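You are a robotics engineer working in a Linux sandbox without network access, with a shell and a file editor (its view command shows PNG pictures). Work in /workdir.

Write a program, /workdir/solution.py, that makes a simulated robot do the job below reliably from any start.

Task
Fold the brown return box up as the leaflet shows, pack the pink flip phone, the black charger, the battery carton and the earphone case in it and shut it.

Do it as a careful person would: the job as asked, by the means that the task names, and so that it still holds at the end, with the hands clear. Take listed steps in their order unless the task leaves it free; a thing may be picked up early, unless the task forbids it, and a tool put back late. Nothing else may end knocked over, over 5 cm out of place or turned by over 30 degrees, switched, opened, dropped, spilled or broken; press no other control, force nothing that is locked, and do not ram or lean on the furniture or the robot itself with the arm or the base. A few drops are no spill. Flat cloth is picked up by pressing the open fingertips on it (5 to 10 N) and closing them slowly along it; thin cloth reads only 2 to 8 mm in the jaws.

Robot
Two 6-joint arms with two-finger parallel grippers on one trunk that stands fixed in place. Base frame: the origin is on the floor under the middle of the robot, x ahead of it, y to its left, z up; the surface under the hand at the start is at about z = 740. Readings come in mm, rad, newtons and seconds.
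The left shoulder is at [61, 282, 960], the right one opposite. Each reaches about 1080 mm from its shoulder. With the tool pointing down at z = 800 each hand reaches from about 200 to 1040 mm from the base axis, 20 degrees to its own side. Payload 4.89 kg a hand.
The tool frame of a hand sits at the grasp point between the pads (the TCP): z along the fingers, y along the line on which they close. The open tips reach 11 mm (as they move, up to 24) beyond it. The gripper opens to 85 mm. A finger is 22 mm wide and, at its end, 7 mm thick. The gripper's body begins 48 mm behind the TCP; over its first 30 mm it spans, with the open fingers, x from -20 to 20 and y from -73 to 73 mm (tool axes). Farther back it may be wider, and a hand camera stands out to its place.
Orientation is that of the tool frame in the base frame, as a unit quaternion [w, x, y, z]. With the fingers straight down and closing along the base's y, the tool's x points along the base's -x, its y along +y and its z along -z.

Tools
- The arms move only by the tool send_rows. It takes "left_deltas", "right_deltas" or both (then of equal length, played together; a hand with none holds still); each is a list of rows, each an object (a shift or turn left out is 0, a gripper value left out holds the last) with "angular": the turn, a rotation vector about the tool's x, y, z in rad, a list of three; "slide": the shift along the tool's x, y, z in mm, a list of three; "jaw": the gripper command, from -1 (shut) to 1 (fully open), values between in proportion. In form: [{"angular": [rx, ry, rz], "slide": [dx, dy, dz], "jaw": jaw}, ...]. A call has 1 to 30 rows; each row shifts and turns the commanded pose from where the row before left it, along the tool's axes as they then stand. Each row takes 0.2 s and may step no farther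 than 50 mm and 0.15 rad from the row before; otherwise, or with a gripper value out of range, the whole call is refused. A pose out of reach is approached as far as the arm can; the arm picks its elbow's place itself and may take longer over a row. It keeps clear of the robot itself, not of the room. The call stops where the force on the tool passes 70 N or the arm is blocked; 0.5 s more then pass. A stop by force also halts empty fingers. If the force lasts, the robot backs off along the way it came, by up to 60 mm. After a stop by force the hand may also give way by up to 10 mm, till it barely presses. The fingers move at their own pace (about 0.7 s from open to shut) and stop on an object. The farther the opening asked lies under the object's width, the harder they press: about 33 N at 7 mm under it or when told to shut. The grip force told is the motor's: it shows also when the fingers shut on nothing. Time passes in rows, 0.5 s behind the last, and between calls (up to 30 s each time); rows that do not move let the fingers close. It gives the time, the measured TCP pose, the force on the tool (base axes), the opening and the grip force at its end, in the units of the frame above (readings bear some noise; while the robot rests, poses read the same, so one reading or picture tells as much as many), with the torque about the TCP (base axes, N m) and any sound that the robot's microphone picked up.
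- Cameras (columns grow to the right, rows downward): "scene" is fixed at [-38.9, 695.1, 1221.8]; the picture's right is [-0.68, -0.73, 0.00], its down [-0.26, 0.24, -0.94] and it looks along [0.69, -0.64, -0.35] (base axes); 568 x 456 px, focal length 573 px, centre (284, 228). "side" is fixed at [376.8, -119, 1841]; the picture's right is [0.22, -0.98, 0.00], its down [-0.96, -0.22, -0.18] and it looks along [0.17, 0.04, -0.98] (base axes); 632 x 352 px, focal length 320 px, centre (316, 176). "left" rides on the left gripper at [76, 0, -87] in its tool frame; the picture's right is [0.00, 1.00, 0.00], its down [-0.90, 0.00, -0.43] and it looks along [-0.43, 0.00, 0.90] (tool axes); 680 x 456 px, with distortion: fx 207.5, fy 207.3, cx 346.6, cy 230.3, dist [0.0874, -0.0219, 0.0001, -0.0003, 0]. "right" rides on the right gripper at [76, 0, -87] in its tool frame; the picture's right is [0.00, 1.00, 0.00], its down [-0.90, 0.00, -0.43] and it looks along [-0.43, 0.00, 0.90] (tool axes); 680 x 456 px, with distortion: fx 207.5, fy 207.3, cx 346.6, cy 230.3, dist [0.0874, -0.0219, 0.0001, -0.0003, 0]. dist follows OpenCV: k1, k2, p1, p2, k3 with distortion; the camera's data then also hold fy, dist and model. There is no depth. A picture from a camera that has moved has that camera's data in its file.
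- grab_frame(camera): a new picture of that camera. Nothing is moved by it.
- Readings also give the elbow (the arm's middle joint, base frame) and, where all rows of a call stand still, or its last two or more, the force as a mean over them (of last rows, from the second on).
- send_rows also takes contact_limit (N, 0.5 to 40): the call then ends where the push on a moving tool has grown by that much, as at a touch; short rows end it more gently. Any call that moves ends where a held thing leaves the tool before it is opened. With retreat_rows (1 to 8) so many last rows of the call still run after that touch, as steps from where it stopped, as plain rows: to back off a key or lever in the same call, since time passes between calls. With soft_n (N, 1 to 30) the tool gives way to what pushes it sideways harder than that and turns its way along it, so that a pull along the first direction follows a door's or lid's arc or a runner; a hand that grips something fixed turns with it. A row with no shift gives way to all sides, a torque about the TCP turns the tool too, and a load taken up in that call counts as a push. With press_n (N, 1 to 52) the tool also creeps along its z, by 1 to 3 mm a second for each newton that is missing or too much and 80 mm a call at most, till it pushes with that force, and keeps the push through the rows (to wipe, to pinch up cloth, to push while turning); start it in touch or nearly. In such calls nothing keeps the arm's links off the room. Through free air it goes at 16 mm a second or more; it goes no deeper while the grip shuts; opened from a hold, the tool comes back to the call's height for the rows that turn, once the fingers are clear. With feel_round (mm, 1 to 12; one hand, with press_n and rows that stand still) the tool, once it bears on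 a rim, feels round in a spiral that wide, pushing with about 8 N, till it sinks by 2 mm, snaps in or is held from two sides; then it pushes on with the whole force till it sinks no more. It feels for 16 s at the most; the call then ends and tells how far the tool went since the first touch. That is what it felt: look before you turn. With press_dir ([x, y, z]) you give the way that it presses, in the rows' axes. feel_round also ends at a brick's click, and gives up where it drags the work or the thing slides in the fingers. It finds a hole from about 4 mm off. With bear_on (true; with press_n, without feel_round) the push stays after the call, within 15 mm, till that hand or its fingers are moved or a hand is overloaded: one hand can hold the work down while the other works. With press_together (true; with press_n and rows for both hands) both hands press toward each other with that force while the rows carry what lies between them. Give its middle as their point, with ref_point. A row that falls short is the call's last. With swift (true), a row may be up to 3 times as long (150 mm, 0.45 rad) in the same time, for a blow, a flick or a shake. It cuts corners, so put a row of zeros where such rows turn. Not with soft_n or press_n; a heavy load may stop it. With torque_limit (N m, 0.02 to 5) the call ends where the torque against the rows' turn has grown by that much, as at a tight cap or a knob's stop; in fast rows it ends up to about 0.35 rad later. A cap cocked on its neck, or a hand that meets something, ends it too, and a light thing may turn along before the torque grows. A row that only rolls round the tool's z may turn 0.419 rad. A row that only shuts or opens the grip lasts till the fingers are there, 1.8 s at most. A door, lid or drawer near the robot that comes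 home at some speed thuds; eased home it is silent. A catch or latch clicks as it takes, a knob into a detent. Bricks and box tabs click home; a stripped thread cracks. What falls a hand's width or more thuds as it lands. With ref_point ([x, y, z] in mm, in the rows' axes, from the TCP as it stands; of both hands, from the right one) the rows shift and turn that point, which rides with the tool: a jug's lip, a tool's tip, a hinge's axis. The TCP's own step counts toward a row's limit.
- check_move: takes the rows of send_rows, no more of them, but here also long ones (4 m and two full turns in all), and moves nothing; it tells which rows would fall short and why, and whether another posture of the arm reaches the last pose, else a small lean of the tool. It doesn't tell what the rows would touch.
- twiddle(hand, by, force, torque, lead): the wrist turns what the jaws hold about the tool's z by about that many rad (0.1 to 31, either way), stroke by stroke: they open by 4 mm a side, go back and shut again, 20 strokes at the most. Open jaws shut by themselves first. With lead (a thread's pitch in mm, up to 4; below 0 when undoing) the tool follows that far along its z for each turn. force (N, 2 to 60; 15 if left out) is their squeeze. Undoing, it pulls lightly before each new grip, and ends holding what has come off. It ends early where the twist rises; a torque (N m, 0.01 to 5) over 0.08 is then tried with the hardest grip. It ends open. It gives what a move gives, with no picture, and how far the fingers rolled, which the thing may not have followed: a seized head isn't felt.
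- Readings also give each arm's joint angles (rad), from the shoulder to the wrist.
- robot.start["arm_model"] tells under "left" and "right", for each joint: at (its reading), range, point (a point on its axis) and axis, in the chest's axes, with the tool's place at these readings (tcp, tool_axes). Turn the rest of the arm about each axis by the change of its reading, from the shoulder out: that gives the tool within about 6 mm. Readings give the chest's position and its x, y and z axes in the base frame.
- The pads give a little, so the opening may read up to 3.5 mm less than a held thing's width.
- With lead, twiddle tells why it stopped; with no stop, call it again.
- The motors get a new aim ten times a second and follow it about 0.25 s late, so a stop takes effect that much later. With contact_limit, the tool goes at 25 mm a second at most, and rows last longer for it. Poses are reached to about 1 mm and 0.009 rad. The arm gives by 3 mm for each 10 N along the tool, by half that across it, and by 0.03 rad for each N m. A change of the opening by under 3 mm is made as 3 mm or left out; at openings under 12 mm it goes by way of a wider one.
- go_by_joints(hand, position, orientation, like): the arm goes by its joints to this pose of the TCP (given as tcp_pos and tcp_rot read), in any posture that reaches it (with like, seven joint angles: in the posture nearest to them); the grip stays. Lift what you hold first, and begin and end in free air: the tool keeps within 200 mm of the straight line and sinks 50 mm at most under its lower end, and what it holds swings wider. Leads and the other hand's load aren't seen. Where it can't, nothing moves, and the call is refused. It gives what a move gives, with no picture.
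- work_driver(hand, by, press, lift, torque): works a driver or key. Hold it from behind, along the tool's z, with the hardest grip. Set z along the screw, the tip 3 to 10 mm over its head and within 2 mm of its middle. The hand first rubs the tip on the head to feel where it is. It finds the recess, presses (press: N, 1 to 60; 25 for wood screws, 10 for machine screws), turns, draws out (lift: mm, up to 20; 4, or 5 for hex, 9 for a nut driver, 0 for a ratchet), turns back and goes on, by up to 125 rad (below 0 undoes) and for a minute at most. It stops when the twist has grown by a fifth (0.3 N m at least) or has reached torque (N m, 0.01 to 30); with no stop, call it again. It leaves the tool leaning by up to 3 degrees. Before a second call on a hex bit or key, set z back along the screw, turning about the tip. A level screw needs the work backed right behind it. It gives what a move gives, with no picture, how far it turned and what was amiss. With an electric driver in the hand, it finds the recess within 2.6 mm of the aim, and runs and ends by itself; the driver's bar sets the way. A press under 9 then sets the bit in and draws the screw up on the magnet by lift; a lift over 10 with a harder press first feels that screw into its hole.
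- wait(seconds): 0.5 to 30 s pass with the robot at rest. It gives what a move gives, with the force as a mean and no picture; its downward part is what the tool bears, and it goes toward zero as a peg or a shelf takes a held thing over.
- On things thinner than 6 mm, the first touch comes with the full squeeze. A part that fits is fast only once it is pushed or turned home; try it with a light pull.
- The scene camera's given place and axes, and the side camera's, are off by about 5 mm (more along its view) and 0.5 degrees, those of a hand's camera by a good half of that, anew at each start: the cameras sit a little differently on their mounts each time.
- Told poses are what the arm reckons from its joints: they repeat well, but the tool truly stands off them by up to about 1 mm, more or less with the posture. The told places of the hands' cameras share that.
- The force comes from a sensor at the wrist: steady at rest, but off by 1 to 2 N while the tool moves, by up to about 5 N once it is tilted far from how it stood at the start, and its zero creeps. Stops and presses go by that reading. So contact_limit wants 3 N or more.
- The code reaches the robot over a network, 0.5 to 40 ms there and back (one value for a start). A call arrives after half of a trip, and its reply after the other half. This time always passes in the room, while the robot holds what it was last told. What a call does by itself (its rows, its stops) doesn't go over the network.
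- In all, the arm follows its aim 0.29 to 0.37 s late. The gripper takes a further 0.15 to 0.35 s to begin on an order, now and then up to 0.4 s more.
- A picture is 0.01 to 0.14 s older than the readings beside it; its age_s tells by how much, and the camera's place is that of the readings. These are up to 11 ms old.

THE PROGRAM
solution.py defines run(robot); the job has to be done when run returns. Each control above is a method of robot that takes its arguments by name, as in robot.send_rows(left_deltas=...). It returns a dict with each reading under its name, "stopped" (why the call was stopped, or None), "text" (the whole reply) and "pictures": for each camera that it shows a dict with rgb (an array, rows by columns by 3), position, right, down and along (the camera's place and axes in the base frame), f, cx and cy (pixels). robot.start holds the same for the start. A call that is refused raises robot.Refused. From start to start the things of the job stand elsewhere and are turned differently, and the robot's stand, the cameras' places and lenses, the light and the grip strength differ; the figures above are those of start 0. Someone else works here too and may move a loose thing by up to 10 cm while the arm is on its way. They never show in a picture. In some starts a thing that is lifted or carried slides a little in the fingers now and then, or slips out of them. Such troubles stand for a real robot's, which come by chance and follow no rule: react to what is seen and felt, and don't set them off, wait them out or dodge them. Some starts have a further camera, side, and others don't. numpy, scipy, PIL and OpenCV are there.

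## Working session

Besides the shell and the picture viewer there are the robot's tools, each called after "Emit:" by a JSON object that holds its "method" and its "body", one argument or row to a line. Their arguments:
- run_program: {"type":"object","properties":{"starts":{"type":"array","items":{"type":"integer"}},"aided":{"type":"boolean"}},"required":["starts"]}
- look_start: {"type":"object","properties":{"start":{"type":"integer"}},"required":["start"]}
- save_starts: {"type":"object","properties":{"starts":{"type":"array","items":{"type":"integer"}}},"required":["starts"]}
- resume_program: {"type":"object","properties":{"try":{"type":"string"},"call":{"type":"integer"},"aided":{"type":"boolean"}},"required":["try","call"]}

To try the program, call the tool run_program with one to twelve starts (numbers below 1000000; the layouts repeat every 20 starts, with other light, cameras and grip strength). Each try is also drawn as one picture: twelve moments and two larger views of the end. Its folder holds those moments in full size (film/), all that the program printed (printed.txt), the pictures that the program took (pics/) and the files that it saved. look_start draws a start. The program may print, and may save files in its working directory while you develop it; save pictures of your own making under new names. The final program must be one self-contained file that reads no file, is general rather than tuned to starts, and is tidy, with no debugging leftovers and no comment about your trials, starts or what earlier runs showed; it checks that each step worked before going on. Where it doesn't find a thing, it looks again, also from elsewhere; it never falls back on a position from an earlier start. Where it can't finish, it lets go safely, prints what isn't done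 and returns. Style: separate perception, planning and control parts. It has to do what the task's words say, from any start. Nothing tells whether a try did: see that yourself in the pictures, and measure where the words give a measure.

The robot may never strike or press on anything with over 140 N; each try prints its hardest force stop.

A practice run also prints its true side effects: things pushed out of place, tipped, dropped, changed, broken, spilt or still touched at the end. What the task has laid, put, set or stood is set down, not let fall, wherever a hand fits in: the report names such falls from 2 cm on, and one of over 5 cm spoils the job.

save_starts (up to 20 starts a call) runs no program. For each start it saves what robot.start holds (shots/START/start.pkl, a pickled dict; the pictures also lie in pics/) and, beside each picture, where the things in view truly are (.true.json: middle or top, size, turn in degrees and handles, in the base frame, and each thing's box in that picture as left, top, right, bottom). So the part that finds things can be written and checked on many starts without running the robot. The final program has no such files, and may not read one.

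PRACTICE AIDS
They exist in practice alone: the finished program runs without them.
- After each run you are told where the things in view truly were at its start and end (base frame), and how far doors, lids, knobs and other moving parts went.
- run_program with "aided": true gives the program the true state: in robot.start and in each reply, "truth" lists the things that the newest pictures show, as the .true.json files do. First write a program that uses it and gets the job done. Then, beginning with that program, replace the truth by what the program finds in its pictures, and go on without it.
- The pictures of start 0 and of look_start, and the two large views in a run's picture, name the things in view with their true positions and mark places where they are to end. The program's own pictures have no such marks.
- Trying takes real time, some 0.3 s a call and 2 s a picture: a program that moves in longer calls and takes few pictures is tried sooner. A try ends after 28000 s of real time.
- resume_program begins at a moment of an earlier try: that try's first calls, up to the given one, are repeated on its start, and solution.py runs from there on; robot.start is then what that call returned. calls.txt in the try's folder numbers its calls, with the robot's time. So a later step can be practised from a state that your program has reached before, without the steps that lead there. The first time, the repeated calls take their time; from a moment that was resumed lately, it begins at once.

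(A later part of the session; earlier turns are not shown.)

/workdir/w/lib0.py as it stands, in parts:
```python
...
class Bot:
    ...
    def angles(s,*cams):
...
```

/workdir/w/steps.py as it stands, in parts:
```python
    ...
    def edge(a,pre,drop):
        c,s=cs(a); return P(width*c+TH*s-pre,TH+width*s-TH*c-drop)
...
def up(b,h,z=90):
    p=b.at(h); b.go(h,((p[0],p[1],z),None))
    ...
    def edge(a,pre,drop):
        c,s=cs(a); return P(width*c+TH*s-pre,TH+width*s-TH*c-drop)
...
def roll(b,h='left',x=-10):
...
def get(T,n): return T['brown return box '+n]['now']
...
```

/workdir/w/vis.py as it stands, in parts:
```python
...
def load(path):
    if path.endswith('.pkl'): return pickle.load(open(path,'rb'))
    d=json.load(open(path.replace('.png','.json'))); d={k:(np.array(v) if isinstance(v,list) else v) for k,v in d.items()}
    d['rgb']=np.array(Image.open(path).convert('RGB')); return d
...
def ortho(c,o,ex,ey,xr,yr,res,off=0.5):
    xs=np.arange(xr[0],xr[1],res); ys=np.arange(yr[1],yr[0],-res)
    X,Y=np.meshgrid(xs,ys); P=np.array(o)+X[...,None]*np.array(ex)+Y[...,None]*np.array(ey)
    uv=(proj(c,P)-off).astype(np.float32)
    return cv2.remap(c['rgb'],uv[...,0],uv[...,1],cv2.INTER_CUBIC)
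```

View /workdir/runs/029_start9/film.png

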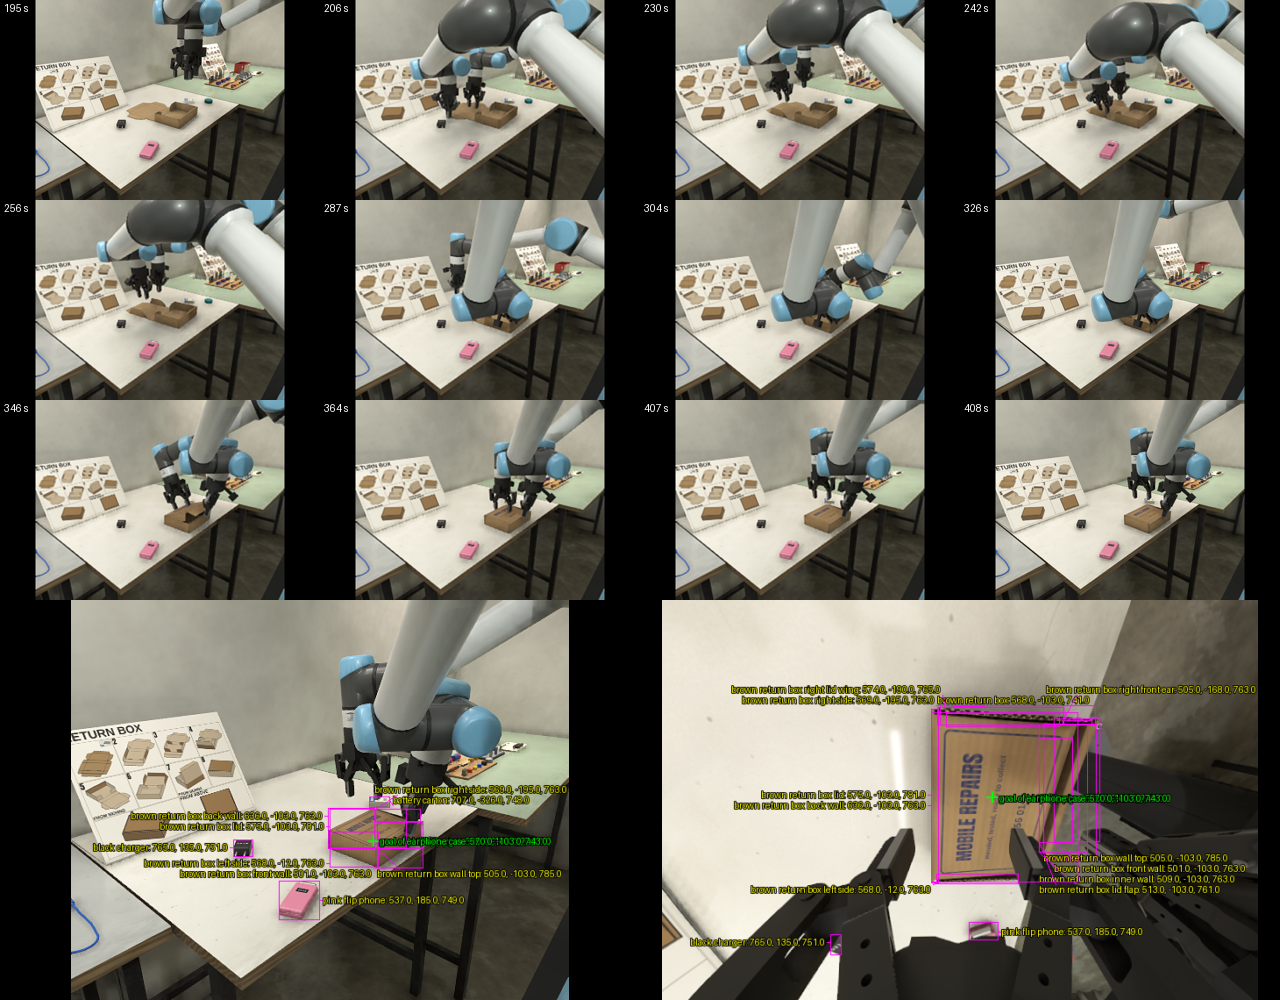

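```bash
cd /workdir; cat > w/t6.py <<'E'
import pickle,numpy as np,cv2,sys
from PIL import Image
rows=[]
for s in (19,14):
    rows.append(np.hstack([pickle.load(open(f'runs/030_start{s}/{n}.pkl','rb'))['rgb'] for n in ('sl1','cr0')]))
Image.fromarray(np.vstack(rows)).save('w/a.png')
E
python3 w/t6.py
python3 - <<'E'
import json,glob
for s in range(20):
    T={}
    for f in glob.glob(f'/workdir/shots/{s}/pics/*.true.json'):
        for t in json.load(open(f))['things']: T[t['name']]=t
    b=T['brown return box']
    print(s,b['centre'][:2],b['yaw'],*[(n[:3],T[n]['centre'][:2],T[n].get('yaw')) if n in T else None for n in ('pink flip phone','black charger','battery carton','earphone case','leaflet')])
E
```

```text
0 [544.0, -22.0] -87.0 ('pin', [618.0, 161.0], -96.0) ('bla', [689.0, 243.0], 116.0) ('bat', [734.0, -253.0], 64.0) ('ear', [453.0, -247.0], 161.0) ('lea', [929.0, 236.0], -86.0)
1 [549.0, 109.0] -122.0 ('pin', [424.0, 374.0], 105.0) ('bla', [706.0, 249.0], 33.0) ('bat', [513.0, -171.0], 10.0) ('ear', [651.0, -158.0], 99.0) None
2 [643.0, -77.0] -105.0 ('pin', [764.0, 265.0], 132.0) ('bla', [699.0, 158.0], 164.0) ('bat', [586.0, -261.0], 131.0) ('ear', [667.0, -282.0], -67.0) None
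3 [593.0, -94.0] -78.0 ('pin', [503.0, 123.0], 143.0) ('bla', [689.0, 174.0], 68.0) ('bat', [494.0, -314.0], -57.0) ('ear', [646.0, -293.0], -115.0) None
4 [573.0, 24.0] -96.0 ('pin', [640.0, 222.0], -145.0) ('bla', [512.0, 358.0], -141.0) ('bat', [521.0, -263.0], 43.0) ('ear', [741.0, -177.0], -84.0) ('lea', [941.0, 290.0], -88.0)
5 [597.0, 1.0] -104.0 ('pin', [461.0, 195.0], 25.0) ('bla', [729.0, 246.0], 93.0) ('bat', [575.0, -186.0], -7.0) ('ear', [562.0, -277.0], -102.0) None
6 [645.0, -116.0] -99.0 ('pin', [612.0, 159.0], 157.0) ('bla', [772.0, 90.0], -33.0) ('bat', [680.0, -430.0], 76.0) ('ear', [506.0, -365.0], -121.0) None
7 [483.0, 20.0] -103.0 ('pin', [528.0, 239.0], -12.0) ('bla', [731.0, 281.0], 31.0) ('bat', [540.0, -180.0], -65.0) ('ear', [557.0, -273.0], 143.0) None
8 [541.0, 76.0] -106.0 ('pin', [443.0, 295.0], 162.0) ('bla', [745.0, 216.0], 93.0) ('bat', [403.0, -82.0], 103.0) ('ear', [555.0, -210.0], -93.0) ('lea', [898.0, 349.0], -91.0)
9 [629.0, -100.0] -83.0 ('pin', [537.0, 185.0], -157.0) ('bla', [765.0, 135.0], -138.0) ('bat', [707.0, -326.0], -56.0) ('ear', [620.0, -394.0], -144.0) ('lea', [1037.0, 152.0], -89.0)
10 [665.0, -103.0] -113.0 ('pin', [802.0, 153.0], -56.0) ('bla', [607.0, 115.0], 163.0) ('bat', [469.0, -249.0], 173.0) ('ear', [579.0, -288.0], 46.0) None
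11 [580.0, -23.0] -94.0 ('pin', [573.0, 289.0], -5.0) ('bla', [574.0, 171.0], -111.0) ('bat', [767.0, -264.0], 127.0) ('ear', [563.0, -280.0], 165.0) None
12 [596.0, 53.0] -117.0 ('pin', [462.0, 259.0], 103.0) ('bla', [639.0, 378.0], -14.0) ('bat', [508.0, -146.0], -91.0) ('ear', [440.0, -231.0], -160.0) ('lea', [949.0, 349.0], -90.0)
13 [570.0, -44.0] -93.0 ('pin', [455.0, 227.0], 83.0) ('bla', [615.0, 269.0], -104.0) ('bat', [564.0, -245.0], 80.0) ('ear', [407.0, -286.0], -139.0) None
14 [597.0, 68.0] 127.0 ('pin', [603.0, 283.0], -178.0) ('bla', [830.0, 92.0], 113.0) ('bat', [618.0, -201.0], 89.0) ('ear', [858.0, -187.0], -17.0) None
15 [595.0, 12.0] -101.0 ('pin', [602.0, 292.0], 19.0) ('bla', [749.0, 368.0], -152.0) ('bat', [746.0, -255.0], -122.0) ('ear', [642.0, -206.0], -27.0) None
16 [612.0, 42.0] -145.0 ('pin', [463.0, 335.0], -178.0) ('bla', [632.0, 309.0], -10.0) ('bat', [420.0, -152.0], 139.0) ('ear', [528.0, -170.0], -76.0) None
17 [543.0, -46.0] -73.0 ('pin', [465.0, 165.0], -95.0) ('bla', [633.0, 247.0], 134.0) ('bat', [597.0, -283.0], 173.0) ('ear', [731.0, -209.0], -87.0) None
18 [497.0, -150.0] -74.0 ('pin', [432.0, 180.0], -72.0) ('bla', [562.0, 163.0], 78.0) ('bat', [675.0, -352.0], -161.0) ('ear', [512.0, -347.0], 100.0) None
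19 [602.0, -9.0] -100.0 ('pin', [602.0, 296.0], -145.0) ('bla', [644.0, 172.0], 97.0) ('bat', [472.0, -194.0], -139.0) ('ear', [686.0, -248.0], 37.0) None
```

View /workdir/w/a.png

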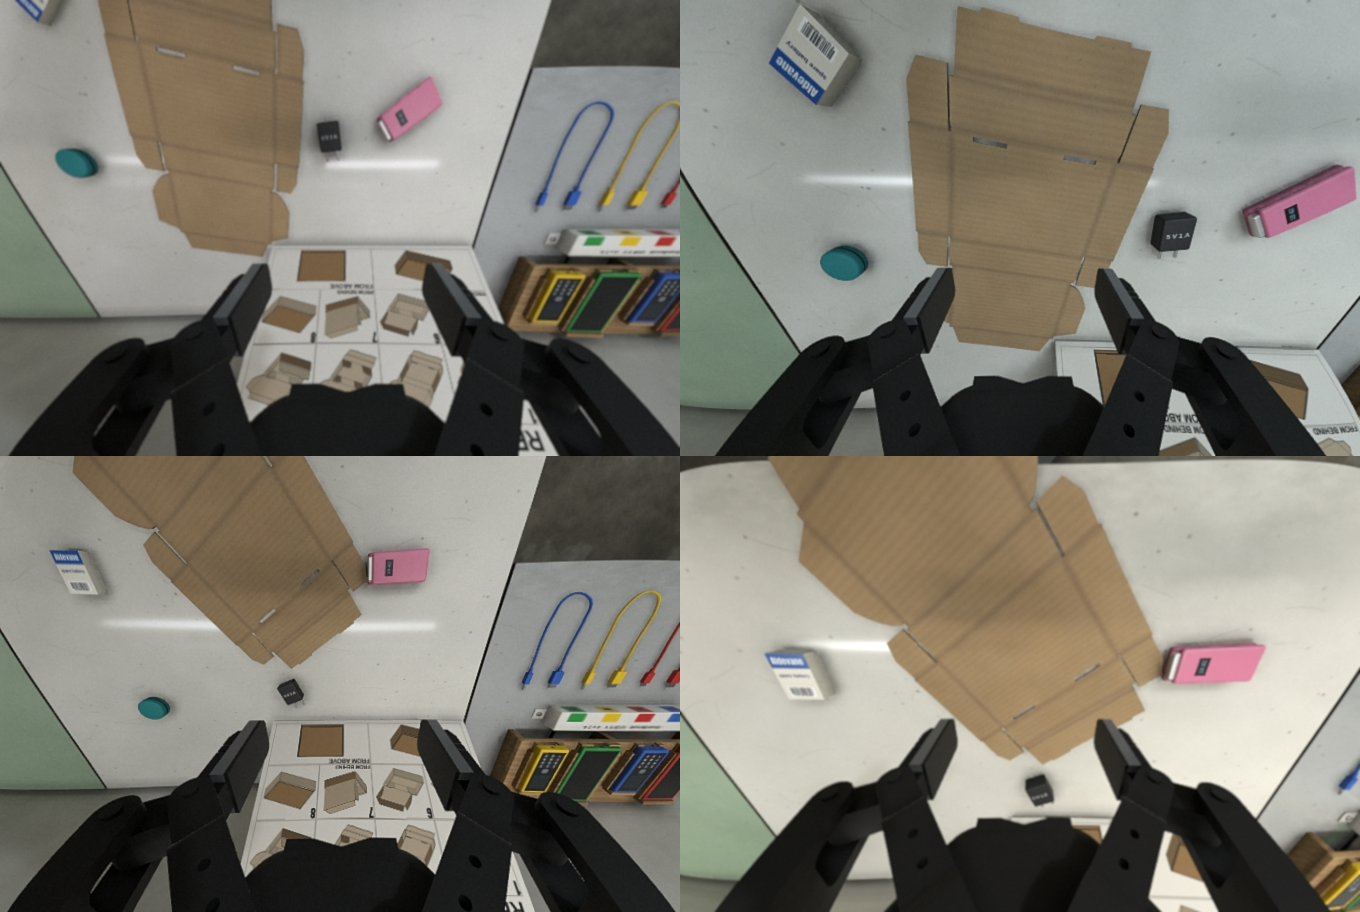

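```bash
cd /workdir; cat > w/t6.py <<'E'
import pickle,numpy as np,cv2,sys
sys.path.insert(0,'w'); from vis import *
from PIL import Image
rows=[]
for s in (19,14,36,41,47,52):
    row=[]
    for n,name in (('pin','pink flip phone'),('bla','black charger'),('bat','battery carton'),('ear','earphone case')):
        for k in (0,1):
            c=load(f'runs/030_start{s}/i{n}{k}.pkl'); t=[t for t in c['truth'] if t['name']==name]
            if not t: row.append(np.zeros((180,180,3),np.uint8)); continue
            t=t[0]; a=np.radians(t['yaw']); o=np.array(t['centre']); o[2]=t['foot_top_z'][1]
            row.append(ortho(c,o,(np.cos(a),np.sin(a),0),(-np.sin(a),np.cos(a),0),(-60,59.9),(-59.9,60),2/3))
    rows.append(np.hstack(row))
Image.fromarray(np.vstack(rows)).save('w/a.png')
E
python3 w/t6.py
```

```text
(no output)
```

View /workdir/w/a.png

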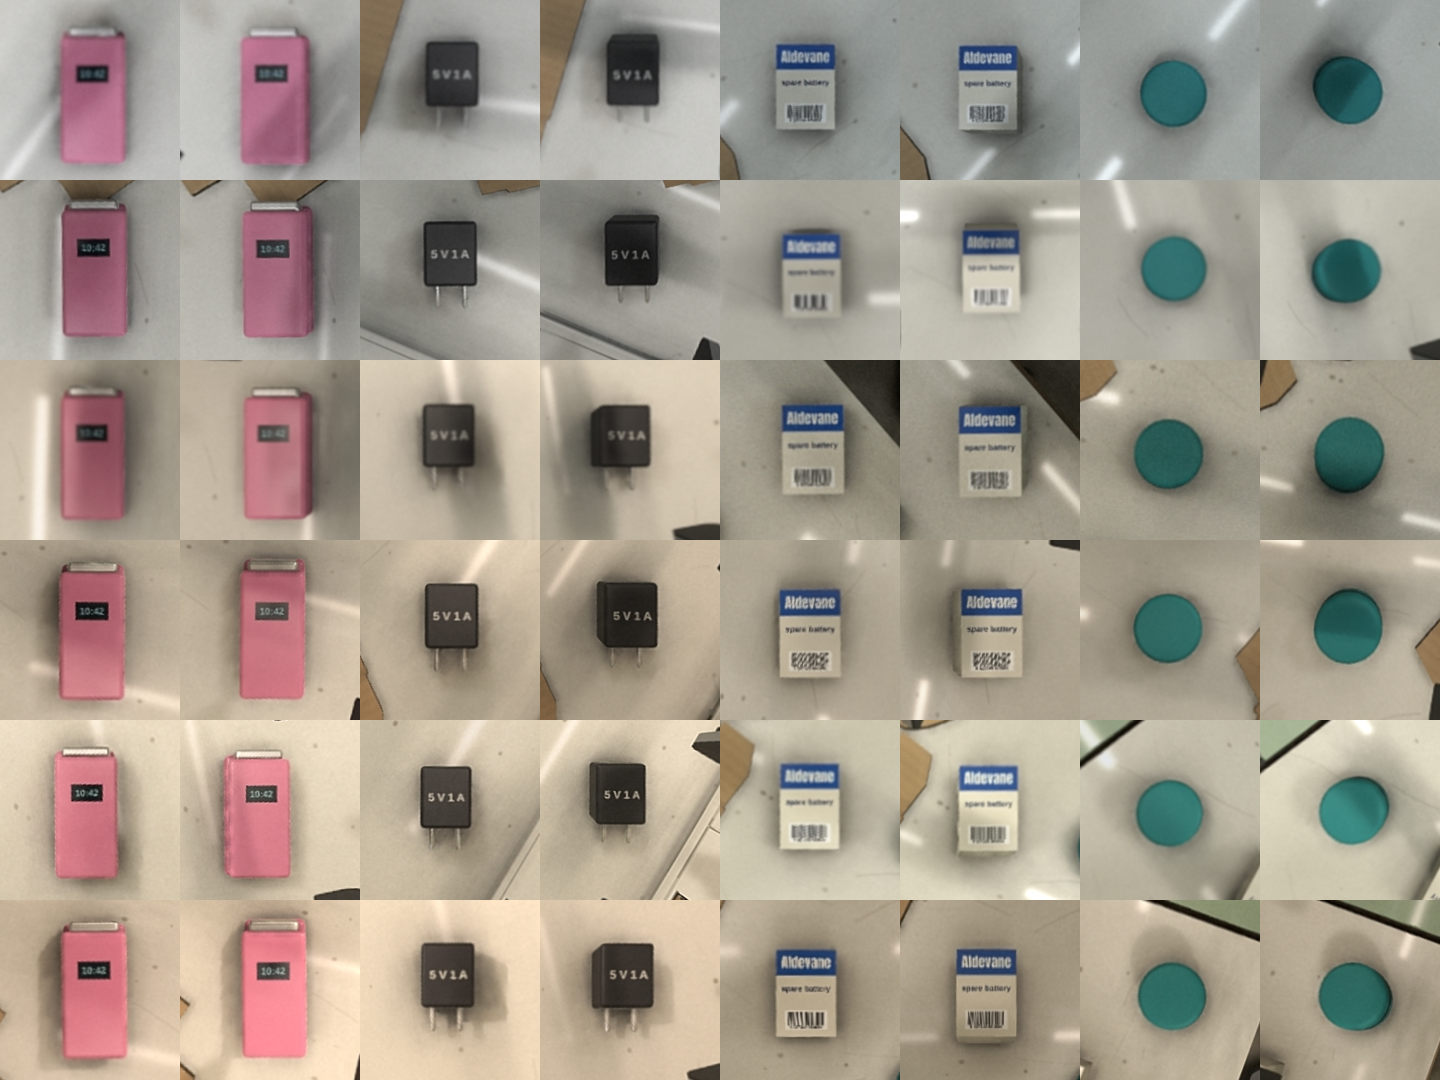

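```bash
cd /workdir; mkdir -p src; cat > src/p0_geometry.py <<'E'
"""Fold the return box, pack the four things into it and shut it.

Parts: geometry (shapes of the box, the things and the hands), perception, planning, control
and the job itself. Lengths are in mm and angles in degrees.

The box frame has its origin on the table under the middle of the base panel, X along the long
side (to the right as seen from the front wall), Y toward the lid and Z up.
"""
from collections import namedtuple

import cv2
import numpy as np
from scipy.spatial.transform import Rotation

# ======================================================================================
# Geometry
# ======================================================================================

TABLE_Z = 740.0
LEFT, RIGHT = -1, 1
HAND = {LEFT: 'left', RIGHT: 'right'}
EX, EY, EZ = np.eye(3)

HALF = 1.25        # half the card's thickness
SIDE_X = 91.5      # creases of the sides
WING_X = 87.5      # creases of the lid wings
END_Y = 66.5       # creases of the front and back walls
WALL = 43.0        # height of a wall from crease to crease
LID = 123.0        # depth of the lid
FLAP = 34.5        # width of the lid flap
WING = 35.0        # width of a lid wing
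RIM = 46.0         # height of the folded tray


def vec(*values):
    return np.array(values, float)


def unit(v):
    return np.asarray(v, float) / np.linalg.norm(v)


def turn(axis, angle):
    return Rotation.from_rotvec(unit(axis) * np.radians(angle)).as_matrix()


def cos_sin(angle):
    return np.cos(np.radians(angle)), np.sin(np.radians(angle))


def wrap(angle, period=360.0):
    return (angle + period / 2) % period - period / 2


def bearing(v):
    return np.degrees(np.arctan2(v[1], v[0]))


def rectangle(x0, x1, y0, y1):
    return [(x0, y0), (x1, y0), (x1, y1), (x0, y1)]


def flat_frame(x, y, yaw):
    """Origin and axes of a thing that lies on the table."""
    c, s = cos_sin(yaw)
    return vec(x, y, TABLE_Z), np.array([[c, -s, 0], [s, c, 0], [0, 0, 1]])


class Prism:
    """A convex polygon drawn out from z0 to z1, kept as points along the rims of its two faces."""

    def __init__(self, polygon, z0, z1, spacing=6.0):
        corners = np.array(polygon, float)
        points, tangents = [], []
        for a, b in zip(corners, np.roll(corners, -1, 0)):
            n = max(1, round(np.linalg.norm(b - a) / spacing))
            points += [a + (b - a) * (i + 0.5) / n for i in range(n)]
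            tangents += [unit(b - a)] * n

        def faces(xy):
            return np.vstack([np.column_stack([xy, np.full(len(xy), z)]) for z in (z0, z1)])

        self.rim = faces(np.array(points))
        self.tangents = np.tile(np.column_stack([tangents, np.zeros(len(points))]), (2, 1))
        self.hull = np.vstack([faces(corners), self.rim])


Panel = namedtuple('Panel', 'parent pivot axis shape')


def blank_panels():
    """The panels of the flat blank, each after its parent. A positive angle folds a panel up."""
    panels = {}

    def add(name, parent, pivot, outward, polygon):
        panels[name] = Panel(parent, vec(*pivot, HALF), np.cross(vec(*outward, 0), EZ),
                             Prism(polygon, 0, 2 * HALF))

    add('base', None, (0, 0), (1, 0), rectangle(-SIDE_X, SIDE_X, -END_Y, END_Y))
    add('front', 'base', (0, -END_Y), (0, -1), rectangle(-91.5, 91.5, -110, -END_Y))
    add('top', 'front', (0, -110), (0, -1), rectangle(-89, 89, -117, -110))
    add('inner', 'top', (0, -117), (0, -1), [(-88, -117), (-86, -157), (86, -157), (88, -117)])
    add('back', 'base', (0, END_Y), (0, 1), rectangle(-91.5, 91.5, END_Y, END_Y + WALL))
    add('lid', 'back', (0, END_Y + WALL), (0, 1), rectangle(-WING_X, WING_X, END_Y + WALL, 232.5))
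    add('flap', 'lid', (0, 232.5), (0, 1), [(-82, 232.5), (82, 232.5), (72, 267), (-72, 267)])
    for s, side in HAND.items():
        def mirrored(polygon):
            return [(s * x, y) for x, y in polygon]

        add(f'{side} side', 'base', (s * SIDE_X, 0), (s, 0),
            mirrored(rectangle(SIDE_X, SIDE_X + WALL, -63.5, 63.5)))
        add(f'{side} front ear', f'{side} side', (0, -63.5), (0, -1),
            mirrored([(93, -63.5), (133, -63.5), (133, -97.5), (120, -118), (93, -118)]))
        add(f'{side} back ear', f'{side} side', (0, 63.5), (0, 1),
            mirrored([(93, 63.5), (133, 63.5), (133, 97.5), (120, 112), (93, 112)]))
        add(f'{side} wing', 'lid', (s * WING_X, 0), (s, 0),
            mirrored([(WING_X, 116), (108, 134), (122.5, 157), (122.5, 216), (WING_X, 229)]))
    return panels


PANELS = blank_panels()


def box_solids(state):
    """Each panel as (shape, origin, axes) for a state of x, y, yaw and crease angles."""
    frames = {None: flat_frame(state['x'], state['y'], state['yaw'])}
    for name, panel in PANELS.items():
        origin, axes = frames[panel.parent]
        if state.get(name):
            folded = axes @ turn(panel.axis, state[name])
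            origin, axes = origin + (axes - folded) @ panel.pivot, folded
        frames[name] = origin, axes
    return [(panel.shape, *frames[name]) for name, panel in PANELS.items()]


def tip_reach(gap):
    """How far the fingertips stand beyond the TCP."""
    return float(np.interp(gap, [0, 20, 40, 50, 60, 85], [24.2, 24.3, 22.7, 21.2, 19.1, 11.2]))


def hand_blocks(gap):
    """Convex point clouds, in the tool frame, that cover a gripper and its camera."""
    tip, g = tip_reach(gap), gap / 2

    def block(*slices):
        rings = [[(x, y, z) for x in (-half, 0, half) for y in (y0, (y0 + y1) / 2, y1)]
                 for z, half, y0, y1 in slices]
        return np.linspace(*np.array(rings, float), 12).reshape(-1, 3)

    blocks = [block((-72, 40, -42, 42), (-260, 45, -45, 45)),
              block((-78, 28, -36, 36), (-132, 28, -36, 36)) + vec(84, 0, 0)]
    for s in HAND:
        blocks += [block((tip + 2, 13, s * (g - 2), s * (g + 9)), (tip - 40, 13, s * (g - 2), s * (g + 16))),
                   block((tip - 36, 22, s * (g - 2), s * (g + 18)), (tip - 52, 22, s * (g - 8), s * (g + 35))),
                   block((tip - 52, 22, s * (g - 12), s * (g + 35)), (-90, 22, 0, s * (g / 2 + 50)))]
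    return blocks
E
cat > w/t7.py <<'E'
import pickle,numpy as np,cv2,sys
sys.path.insert(0,'w'); from vis import *
np.set_printoptions(precision=2,suppress=True,linewidth=200)
for s in (19,14,36,41,47,52):
    out=[]
    for n,name,pt in (('pin','pink flip phone',(0,-10)),('bla','black charger',(0,-5)),('bat','battery carton',(0,14)),('ear','earphone case',(0,0))):
        c=load(f'runs/030_start{s}/i{n}0.pkl'); t=[t for t in c['truth'] if t['name']==name][0]
        a=np.radians(t['yaw']); o=np.array(t['centre']); o[2]=t['foot_top_z'][1]
        f=lambda r:ortho(c,o,(np.cos(a),np.sin(a),0),(-np.sin(a),np.cos(a),0),*r,1).reshape(-1,3)
        w=np.median(f(((-70,70),(-70,70))),0); v=np.median(f(((pt[0]-12,pt[0]+12),(pt[1]-2,pt[1]+2))),0)
        out.append(v/w)
    c=load(f'runs/030_start{s}/cr0.pkl'); t=[t for t in c['truth'] if t['name']=='brown return box'][0]
    v=np.median(ortho(c,np.array(t['centre']),(1,0,0),(0,1,0),(-40,40),(-40,40),1).reshape(-1,3),0)
    print(s,w,*out,v/w)
E
python3 w/t7.py
```

```text
19 [153. 158. 154.] [0.93 0.58 0.74] [0.26 0.26 0.28] [0.42 0.52 0.78] [0.28 0.64 0.68] [0.88 0.74 0.58]
14 [169. 168. 157.] [0.88 0.52 0.67] [0.41 0.4  0.42] [0.89 0.95 1.08] [0.3  0.67 0.71] [0.98 0.83 0.65]
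36 [161. 156. 139.] [0.88 0.54 0.69] [0.31 0.3  0.31] [0.2  0.39 0.8 ] [0.25 0.57 0.6 ] [0.89 0.74 0.58]
41 [160. 151. 134.] [0.98 0.62 0.79] [0.34 0.33 0.35] [0.37 0.5  0.75] [0.3  0.7  0.75] [0.93 0.79 0.61]
47 [183. 177. 157.] [0.94 0.57 0.73] [0.34 0.33 0.34] [0.6  0.68 0.87] [0.29 0.68 0.73] [0.99 0.86 0.68]
52 [179. 167. 144.] [1.05 0.67 0.86] [0.28 0.27 0.28] [0.29 0.45 0.75] [0.25 0.64 0.68] [0.87 0.73 0.57]
```

```bash
cd /workdir; cat > src/p1_perception.py <<'E'


# ======================================================================================
# Perception
# ======================================================================================

def colour_field(rgb, colour):
    """About 1 where a picture (scaled so that the table is white) shows the colour, else 0."""
    r, g, b = np.moveaxis(rgb, -1, 0)
    total = r + g + b + 0.3
    if colour == 'brown':
        field = (r - b - np.maximum(abs(r + b - 2 * g) - 0.1, 0)) / total / 0.12
    elif colour == 'pink':
        field = np.minimum(r - g, 2 * (b - g)) / total / 0.12
    elif colour == 'teal':
        field = (g - r - 1.5 * np.maximum(abs(b - g) - 0.08, 0)) / total / 0.18
    elif colour == 'blue':
        field = np.minimum(b - g, 2 * (g - r)) / total / 0.16
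    elif colour == 'black':
        field = (0.72 - rgb.max(-1)) / 0.42
    else:
        field = np.minimum((rgb.min(-1) - 0.4) / 0.25, 2 - np.ptp(rgb, axis=-1) / total / 0.025)
    return np.clip(field, 0, 1.1).astype(np.float32)


def sample(image, uv, outside=0):
    uv = np.asarray(uv, np.float32)
    grid = uv.reshape(-1, 1, 2) if uv.ndim == 2 else uv
    values = cv2.remap(image, grid, None, cv2.INTER_LINEAR, borderValue=outside)
    return values.reshape(uv.shape[:-1] + image.shape[2:])


def fill_hulls(size, point_sets):
    mask = np.zeros(size, np.uint8)
    for uv in point_sets:
        uv = uv[np.isfinite(uv[:, 0])]
        if len(uv) > 2:
            cv2.fillConvexPoly(mask, cv2.convexHull((np.clip(uv, -4e3, 4e3) * 8).astype(np.int32)), 1, shift=3)
    return mask


class Camera:
    """What is learnt about a hand camera: the error of its mount and the colour of the table."""

    def __init__(self):
        self.mount = np.zeros(6)
        self.white = None
        self.maps = None

    def rectify(self, picture):
        """The picture without distortion, and the mask of its usable pixels."""
        rgb = picture['rgb']
        if self.maps is None:
            rows, columns = rgb.shape[:2]
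            f, cx, cy = picture['f'], picture['cx'], picture['cy']
            lens = np.array([[f, 0, cx], [0, picture.get('fy', f), cy], [0, 0, 1.0]])
            ideal = np.array([[f, 0, cx], [0, f, cy], [0, 0, 1.0]])
            dist = np.array(picture.get('dist', np.zeros(5)), float)
            u, v = cv2.initUndistortRectifyMap(lens, dist, None, ideal, (columns, rows), cv2.CV_32FC1)
            radius = np.hypot(*np.meshgrid(np.arange(columns) - cx, np.arange(rows) - cy)) / f
            self.maps = u, v, (u > 2) & (u < columns - 3) & (v > 2) & (v < rows - 3) & (radius < 1.65)
        u, v, usable = self.maps
        return cv2.remap(rgb, u, v, cv2.INTER_LINEAR).astype(np.float32), usable


class View:
    """One picture of a hand camera, as a pinhole picture with the hands masked out."""

    def __init__(self, picture, camera, hands):
        self.camera = camera
        self.position = np.array(picture['position'], float)
        self.axes = np.array([picture['right'], picture['down'], picture['along']], float)
        self.f, self.centre = picture['f'], vec(picture['cx'], picture['cy']) - 0.5
        rgb, usable = camera.rectify(picture)
        self.size = usable.shape
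        blocks = [block @ axes.T + tcp for tcp, axes, gap in hands for block in hand_blocks(gap)]
        covered = fill_hulls(self.size, [self.project(b) for b in blocks
                                         if np.linalg.norm(b.mean(0) - self.position) > 35])
        self.clear = (usable & (covered == 0)).astype(np.float32)
        if camera.white is None:
            camera.white = self.table_colour(rgb)
        self.rgb = cv2.GaussianBlur(rgb / camera.white, (0, 0), 0.7)
        self.fields = {}

    def table_colour(self, rgb):
        """The commonest bright colour of the surface under the camera."""
        offsets = np.stack(np.meshgrid(np.arange(-150, 220, 4), np.arange(-280, 280, 4), [0]), -1)
        uv = self.project(offsets.reshape(-1, 3) + vec(*self.position[:2], TABLE_Z))
        colours = sample(rgb, uv)[sample(self.clear, uv) > 0.99]
        blue = colours[:, 2]
        return np.median(colours[blue > 0.8 * np.percentile(blue, 90)], 0).astype(np.float32)

    def project(self, points):
        mount = self.camera.mount
        local = (points - self.position) @ self.axes.T - mount[:3]
        local = local + np.cross(np.radians(mount[3:]), local)
        depth = np.where(local[..., 2:] > 8, local[..., 2:], np.nan)
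        return self.centre + self.f * local[..., :2] / depth

    def field(self, colour):
        if colour not in self.fields:
            self.fields[colour] = colour_field(self.rgb, colour)
        return self.fields[colour]


class Map:
    """Views laid onto a level plane, each cell taken from the camera that sees it most steeply."""

    def __init__(self, views, centre, half_size, cell, height=0.0):
        self.cell, self.z = cell, TABLE_Z + height
        self.corner = np.array(centre[:2], float) - half_size
        self.position = np.mean([view.position for view in views], 0)
        xs, ys = (np.arange(0, 2 * half, cell) for half in np.broadcast_to(half_size, 2))
        self.xy = np.stack(np.meshgrid(xs, ys), -1) + self.corner
        points = np.dstack([self.xy, np.full(self.xy.shape[:2], self.z)])
        self.size = points.shape[:2]
        self.rgb = np.zeros(points.shape, np.float32)
        nearest = np.full(self.size, np.inf)
        for view in views:
            uv = np.nan_to_num(view.project(points), nan=-9)
            distance = np.linalg.norm(points - view.position, axis=-1)
            better = (sample(view.clear, uv) > 0.99) & (distance < nearest)
            self.rgb[better], nearest[better] = sample(view.rgb, uv)[better], distance[better]
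        self.clear = np.isfinite(nearest).astype(np.float32)

    def project(self, points):
        rays = points - self.position
        scale = (self.z - self.position[2]) / np.minimum(rays[..., 2:], -20)
        return (self.position[:2] + scale * rays[..., :2] - self.corner) / self.cell

    def field(self, colour):
        return colour_field(self.rgb, colour) * self.clear


def silhouette(view, solids):
    return fill_hulls(view.size, [view.project(shape.hull @ axes.T + origin) for shape, origin, axes in solids])


def rim_points(solids):
    return np.vstack([shape.rim @ axes.T + origin for shape, origin, axes in solids])


def find_edges(view, solids, colour, span):
    """Where the outline of a model truly runs, searched within span pixels along its normals.

    Returns the indices of the rim points that were found, their places and normals in the
    picture, and the number of rim points that should have been seen.
    """
    points = rim_points(solids)
    tangents = np.vstack([shape.tangents @ axes.T for shape, _, axes in solids])
    uv = np.nan_to_num(view.project(points), nan=-99)
    along = np.nan_to_num(view.project(points + tangents), nan=-98) - uv
    length = np.linalg.norm(along, axis=1, keepdims=True) + 1e-9
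    normals = along[:, ::-1] * (1, -1) / length
    mask = silhouette(view, solids).astype(np.float32)
    normals *= np.sign(sample(mask, uv - 3 * normals) - sample(mask, uv + 3 * normals))[:, None]
    keep = (length[:, 0] > 0.15) & normals.any(1)
    for offset, inside in ((-4, True), (1.6, False), (5, False)):
        keep &= (sample(mask, uv + offset * normals) > 0.5) == inside
        keep &= sample(view.clear, uv + offset * normals) > 0.99
    index = np.flatnonzero(keep)
    if not len(index):
        return index, uv[index], normals[index], 0
    uv, normals = uv[index], normals[index]

    offsets = np.arange(-span - 3, span + 3.1, 0.5)
    lines = uv[:, None] + offsets[:, None] * normals[:, None]
    profile = sample(view.field(colour), lines)
    box = np.ones((1, 6), np.float32) / 6
    inner = cv2.filter2D(profile, -1, box, anchor=(5, 0))
    outer = cv2.filter2D(profile, -1, box, anchor=(0, 0))
    seen = cv2.erode(sample(view.clear, lines), np.ones((1, 13))) > 0.99
    step = np.where(seen & (abs(offsets) <= span), inner - outer, 0)
    best = np.argmax(step * (1 - 0.3 * abs(offsets) / span), 1)
    rows = np.arange(len(index))
    near = np.clip(best[:, None] + np.arange(-5, 6), 1, len(offsets) - 2)
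    slope = np.maximum(profile[rows[:, None], near - 1] - profile[rows[:, None], near + 1], 0) ** 2 + 1e-9
    place = (slope * offsets[near]).sum(1) / slope.sum(1)
    good = (step[rows, best] > 0.28) & (outer[rows, best] < 0.5)
    return index[good], (uv + place[:, None] * normals)[good], normals[good], len(index)


Fit = namedtuple('Fit', 'support count error')


def fit_outline(views, model, colour, state, spread, spans=(12, 8, 5, 4, 3), cameras=()):
    """Adjusts the entries of state named in spread, and the mounts of the given cameras, till the
    outline of model(state) lies on the edges of the colour in the views."""
    bias = [0.0]
    free = [(state, key, sigma) for key, sigma in spread.items()] + [(bias, 0, 0.3)]
    free += [(camera.mount, k, 2.5 if k < 3 else 0.3) for camera in cameras for k in range(6)]
    prior = np.array([store[key] for store, key, _ in free], float)
    sigmas = np.array([sigma for _, _, sigma in free])
    for span in spans:
        edges = [find_edges(view, model(state), colour, span) for view in views]
        expected = sum(edge[3] for edge in edges)
        if sum(len(edge[0]) for edge in edges) < 8:
            return Fit(0.0, 0, np.full(len(spread), np.inf))

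        def misses():
            points = rim_points(model(state))
            return np.nan_to_num(np.concatenate([
                ((view.project(points[index]) - found) * normals).sum(1)
                for view, (index, found, normals, _) in zip(views, edges)])) + bias[0]

        miss = misses()
        slopes = np.zeros((len(miss), len(free)))
        for k, (store, key, _) in enumerate(free):
            store[key] += 0.02
            slopes[:, k] = (misses() - miss) / 0.02
            store[key] -= 0.02
        now = np.array([store[key] for store, key, _ in free], float)
        change = np.zeros(len(free))
        for tolerance in (span / 2, span / 3, span / 4, span / 4):
            weights = 0.3 / (1 + ((miss + slopes @ change) / tolerance) ** 2) ** 2
            normal = slopes.T @ (weights[:, None] * slopes) + np.diag(sigmas ** -2)
            change = np.linalg.solve(normal, (prior - now) / sigmas ** 2 - slopes.T @ (weights * miss))
        for (store, key, _), delta in zip(free, change):
            store[key] += delta
    count = int((abs(miss + slopes @ change) < 1.5).sum())
    return Fit(count / expected, count, np.sqrt(np.diag(np.linalg.inv(normal)))[:len(spread)])


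def search_pose(chart, model, colour, state, yaws, radius):
    """Moves state to the best match of the model's shadow with the colour on a Map."""
    evidence = (np.minimum(chart.field(colour), 1) - 0.5) * chart.clear
    cells = int(radius / chart.cell)
    evidence = cv2.copyMakeBorder(evidence, *[cells] * 4, cv2.BORDER_CONSTANT, value=0)
    best = (-np.inf,)
    for yaw in yaws:
        shadow = silhouette(chart, model({**state, 'yaw': yaw})).astype(np.float32)
        _, score, _, place = cv2.minMaxLoc(cv2.matchTemplate(evidence, shadow, cv2.TM_CCORR))
        best = max(best, (score, yaw, place, shadow.sum()))
    score, state['yaw'], place, area = best
    state['x'] += (place[0] - cells) * chart.cell
    state['y'] += (place[1] - cells) * chart.cell
    return 2 * score / max(area, 1)
E
cat > w/dev.py <<'E'
import pickle,sys,time,glob,os
for f in sorted(glob.glob('/workdir/src/p[012]_*.py')): exec(compile(open(f).read(),f,'exec'))
from PIL import Image
np.set_printoptions(precision=1,suppress=True,linewidth=200)
def truth(c,name='brown return box'):
    t=[t for t in c['truth'] if t['name']==name]; return t and t[0]
def lview(s,n,cams):
    c=pickle.load(open(f'/workdir/runs/030_start{s}/{n}.pkl','rb')); v=View(c,cams[c['hand']],[(*c['tcp'],c['gap'])]); v.raw=c; return v
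def u8(a): return np.clip(a*170,0,255).astype(np.uint8)
def save(rows,name='/workdir/w/a.png'): Image.fromarray(np.vstack([np.hstack(r) for r in rows])).save(name)
def overlay(v,solids,colour='brown',span=4):
    im=u8(v.rgb*(0.6+0.4*v.clear[...,None])+0.2*(1-v.clear[...,None])).copy()
    m=silhouette(v,solids); e=m-cv2.erode(m,np.ones((3,3))); im[e>0]=(0,0,255)
    i,uv,n,_=find_edges(v,solids,colour,span)
    for p in uv: cv2.circle(im,tuple(np.round(p).astype(int)),1,(0,255,0),-1)
    return im
E
cat > w/t8.py <<'E'
exec(open('/workdir/w/dev.py').read())
rows=[]
for s in (8,19,14,36,41,47,52):
    t0=time.time()
    cams={'left':Camera(),'right':Camera()}
    S=[lview(s,n,cams) for n in('sl1','sr1','sl0','sr0')]
    M=Map(S,(620,0),vec(400,600),4.0)
    st=dict(x=600.,y=0.,yaw=0.)
    sc=search_pose(M,box_solids,'brown',st,np.arange(0,360,4.),300)
    T=truth(S[0].raw) or truth(S[2].raw); tr=vec(*T['centre'][:2],T['yaw'])
    d=lambda st:vec(st['x'],st['y'],st['yaw'])-tr-vec(0,0,360*round((st['yaw']-tr[2])/360))
    print(s,'coarse',round(sc,2),d(st),round(time.time()-t0,1))
    P=dict(x=20,y=20,yaw=10)
    f=fit_outline(S,box_solids,'brown',st,P); print('  survey',d(st),f)
    C=[lview(s,n,cams) for n in(['cl0','cl1','cl2','cr0','cr1','cr2'] if s!=8 else ['cl0','cl1','cl2','cr0','cr1'])]
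    def each():
        o=[]
        for v in C:
            s2=dict(st); f=fit_outline([v],box_solids,'brown',s2,P); o.append(f'{d(s2)} {f.support:.2f}')
        print('   ',*o)
    each(); t0=time.time()
    f=fit_outline(S+C,box_solids,'brown',st,P,cameras=list(cams.values())); print('  calib',d(st),f,cams['left'].mount,cams['right'].mount,round(time.time()-t0,1))
    each()
    if s in(19,47): rows.append([overlay(v,box_solids(st)) for v in (C[0],C[4])])
    pickle.dump((st,{k:(c.mount,c.white) for k,c in cams.items()}),open(f'/workdir/w/cal{s}.pkl','wb'))
save(rows)
E
python3 w/t8.py
```

```text
8 coarse 0.79 [-5.  4.  2.] 0.5
  survey [-2.7  1.3  0.4] Fit(support=0.5671062839410396, count=731, error=array([0.3, 0.2, 0.1]))
    [-2.8  0.2  0. ] 0.47 [ 0.2 -0.3  0.1] 0.53 [-3.3 -0.3  0.4] 0.74 [-6.6  6.3  0.4] 0.50 [-9.8 -4.5  0.2] 0.33
  calib [-1.4  0.   0.2] Fit(support=0.8847874720357942, count=2373, error=array([0.2, 0.1, 0.1])) [ 0.   2.5 -4.1  0.  -0.   0. ] [-6.7  2.5  5.6 -0.1 -0.  -0. ] 0.1
    [-1.8  0.4  0.2] 0.92 [-0.1 -0.5  0.2] 0.83 [-1.5  0.1  0.4] 0.85 [-1.3  0.1  0.2] 0.89 [ 0.4 -0.5  0.1] 0.74
19 coarse 0.79 [-2.  1.  0.] 0.4
  survey [-1.9  0.3  0.1] Fit(support=0.766945925361767, count=1007, error=array([0.4, 0.2, 0.1]))
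    [-5.3  0.7  0.2] 0.90 [-1.1  2.7  0.2] 0.76 [-4.2 -2.9  0.3] 0.82 [ 1.2  0.7 -0.2] 0.41 [-4.2  6.1  0.1] 0.49 [-2.8 -4.6 -0.1] 0.75
  calib [-2.4 -0.1  0.2] Fit(support=0.8864726574992006, count=2772, error=array([0.2, 0.1, 0.1])) [ 0.1  2.5  2.1 -0.   0.2  0.1] [-0.8 -2.2 -6.2 -0.  -0.   0.2] 0.2
    [-2.4 -0.1  0.2] 0.93 [-0.9 -0.6  0.2] 0.83 [-2.3 -0.   0.3] 0.85 [-2.5 -0.1  0.2] 0.89 [ 0.2 -0.5  0.3] 0.79 [-2.9 -0.2  0.2] 0.87
14 coarse 0.8 [-1.  0.  1.] 0.4
  survey [ 0.9 -0.9 -0.4] Fit(support=0.6547901821060966, count=827, error=array([0.3, 0.3, 0.1]))
    [-1.4 -1.  -0.1] 0.82 [-1.3  3.6 -0.5] 0.76 [ 3.3 -1.  -0.2] 0.79 [ 4.5 -2.2  0. ] 0.43 [-2.1  4.6 -0.6] 0.48 [ 2.1 -3.6 -0.4] 0.51
  calib [ 1.1  1.2 -0.5] Fit(support=0.8023793787177792, count=2428, error=array([0.1, 0.1, 0.1])) [ 1.1  1.   1.7  0.1 -0.2 -0.3] [ 0.4 -0.3 -7.9 -0.2  0.2  0.1] 0.2
    [ 1.7  1.9 -0.3] 0.83 [ 0.9  1.2 -0.6] 0.78 [ 0.1  1.  -0.4] 0.80 [ 2.   1.6 -0.4] 0.81 [ 0.9  1.2 -0.4] 0.77 [ 0.9  1.  -0.5] 0.82
36 coarse 0.84 [0. 2. 1.] 0.4
  survey [0.1 3.2 0.2] Fit(support=0.7688477951635846, count=1081, error=array([0.3, 0.3, 0.1]))
    [-0.1  2.5  0.2] 0.63 [0.3 0.9 0. ] 0.62 [-2.7  0.8 -0.2] 0.77 [-5.4  3.7  0.3] 0.48 [1.1 1.  0.1] 0.45 [-0.8  3.7  0. ] 0.69
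  calib [-1.   1.2  0.1] Fit(support=0.8914630276102824, count=2809, error=array([0.1, 0.2, 0.1])) [-2.   2.5 -3.8 -0.1 -0.1 -0. ] [-0.4  0.1  6.3 -0.2  0.2  0.1] 0.2
    [-0.7  0.8  0.2] 0.89 [-0.6  0.4  0. ] 0.87 [-2.   2.3  0.1] 0.87 [-1.1  1.2  0.3] 0.86 [-2.   2.7  0.2] 0.81 [-1.3  1.6  0.1] 0.89
41 coarse 0.86 [-1.  3. -2.] 0.4
  survey [0.2 0.9 0.1] Fit(support=0.8552932216298553, count=1123, error=array([0.3, 0.2, 0.1]))
    [0.2 1.3 0.2] 0.81 [-0.8 -0.   0. ] 0.78 [0.4 1.6 0. ] 0.82 [-2.5 -1.2  0.4] 0.77 [-0.8  1.4  0.3] 0.57 [-4.8  2.4  0.2] 0.79
  calib [-1.4  1.4  0.1] Fit(support=0.8677180560025748, count=2696, error=array([0.2, 0.1, 0.1])) [-0.5 -0.3  0.7 -0.2 -0.1 -0.1] [ 2.8 -1.1  2.8  0.1  0.1 -0. ] 0.1
    [-0.9  1.3  0.2] 0.88 [-0.4  0.9  0.1] 0.83 [-0.1  0.5 -0.1] 0.85 [-1.4  1.3  0.2] 0.88 [ 1.5 -0.4  0.2] 0.72 [-1.8  1.8  0.1] 0.87
47 coarse 0.81 [-3.  0. -1.] 0.4
  survey [-1.7  0.7  0.1] Fit(support=0.7425583266291231, count=923, error=array([0.3, 0.2, 0.1]))
    [-3.4 -1.2 -1.3] 0.20 [ 1.9 -0.2 -0.2] 0.38 [-2.4  1.1 -0.3] 0.42 [1.4 2.3 0.1] 0.82 [-3.   3.9  0.1] 0.60 [-0.7 -2.8 -0. ] 0.81
  calib [-1.   0.5 -0.1] Fit(support=0.8575129533678757, count=2648, error=array([0.2, 0.1, 0.1])) [ 1.2  4.5 -6.1  0.  -0.1  0. ] [-1.3 -1.6 -3.3 -0.1  0.1 -0.2] 0.1
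    [-1.2  0.5 -0.1] 0.92 [-0.6  0.5 -0.2] 0.78 [ 0.   0.4 -0. ] 0.81 [-1.5  0.7 -0.2] 0.92 [-0.2  0.3 -0.1] 0.78 [-1.1  0.2 -0.3] 0.82
52 coarse 0.86 [0. 3. 1.] 0.4
  survey [-1.3  4.   0. ] Fit(support=0.9258443465491923, count=1261, error=array([0.3, 0.2, 0.1]))
    [-1.6  2.7  0.2] 0.90 [3.2 0.3 0.1] 0.80 [-3.4 -2.3  0. ] 0.83 [-2.3  3.6 -0.2] 0.90 [-3.2 -2.1 -0.3] 0.73 [ 2.3  1.4 -0.3] 0.87
  calib [-0.4 -0.4 -0.1] Fit(support=0.8827433628318584, count=2793, error=array([0.2, 0.1, 0.1])) [-1.3  0.6  0.5  0.1  0.4 -0.1] [-2.6  0.4  1.7  0.1  0.2  0.2] 0.1
    [-0.1 -0.4 -0.1] 0.90 [ 0.1 -0.7 -0.2] 0.80 [ 0.3 -1.  -0.2] 0.83 [-1.  -0.  -0.1] 0.88 [ 0.2 -0.6 -0.3] 0.75 [-1.2 -0.1 -0.2] 0.87
```

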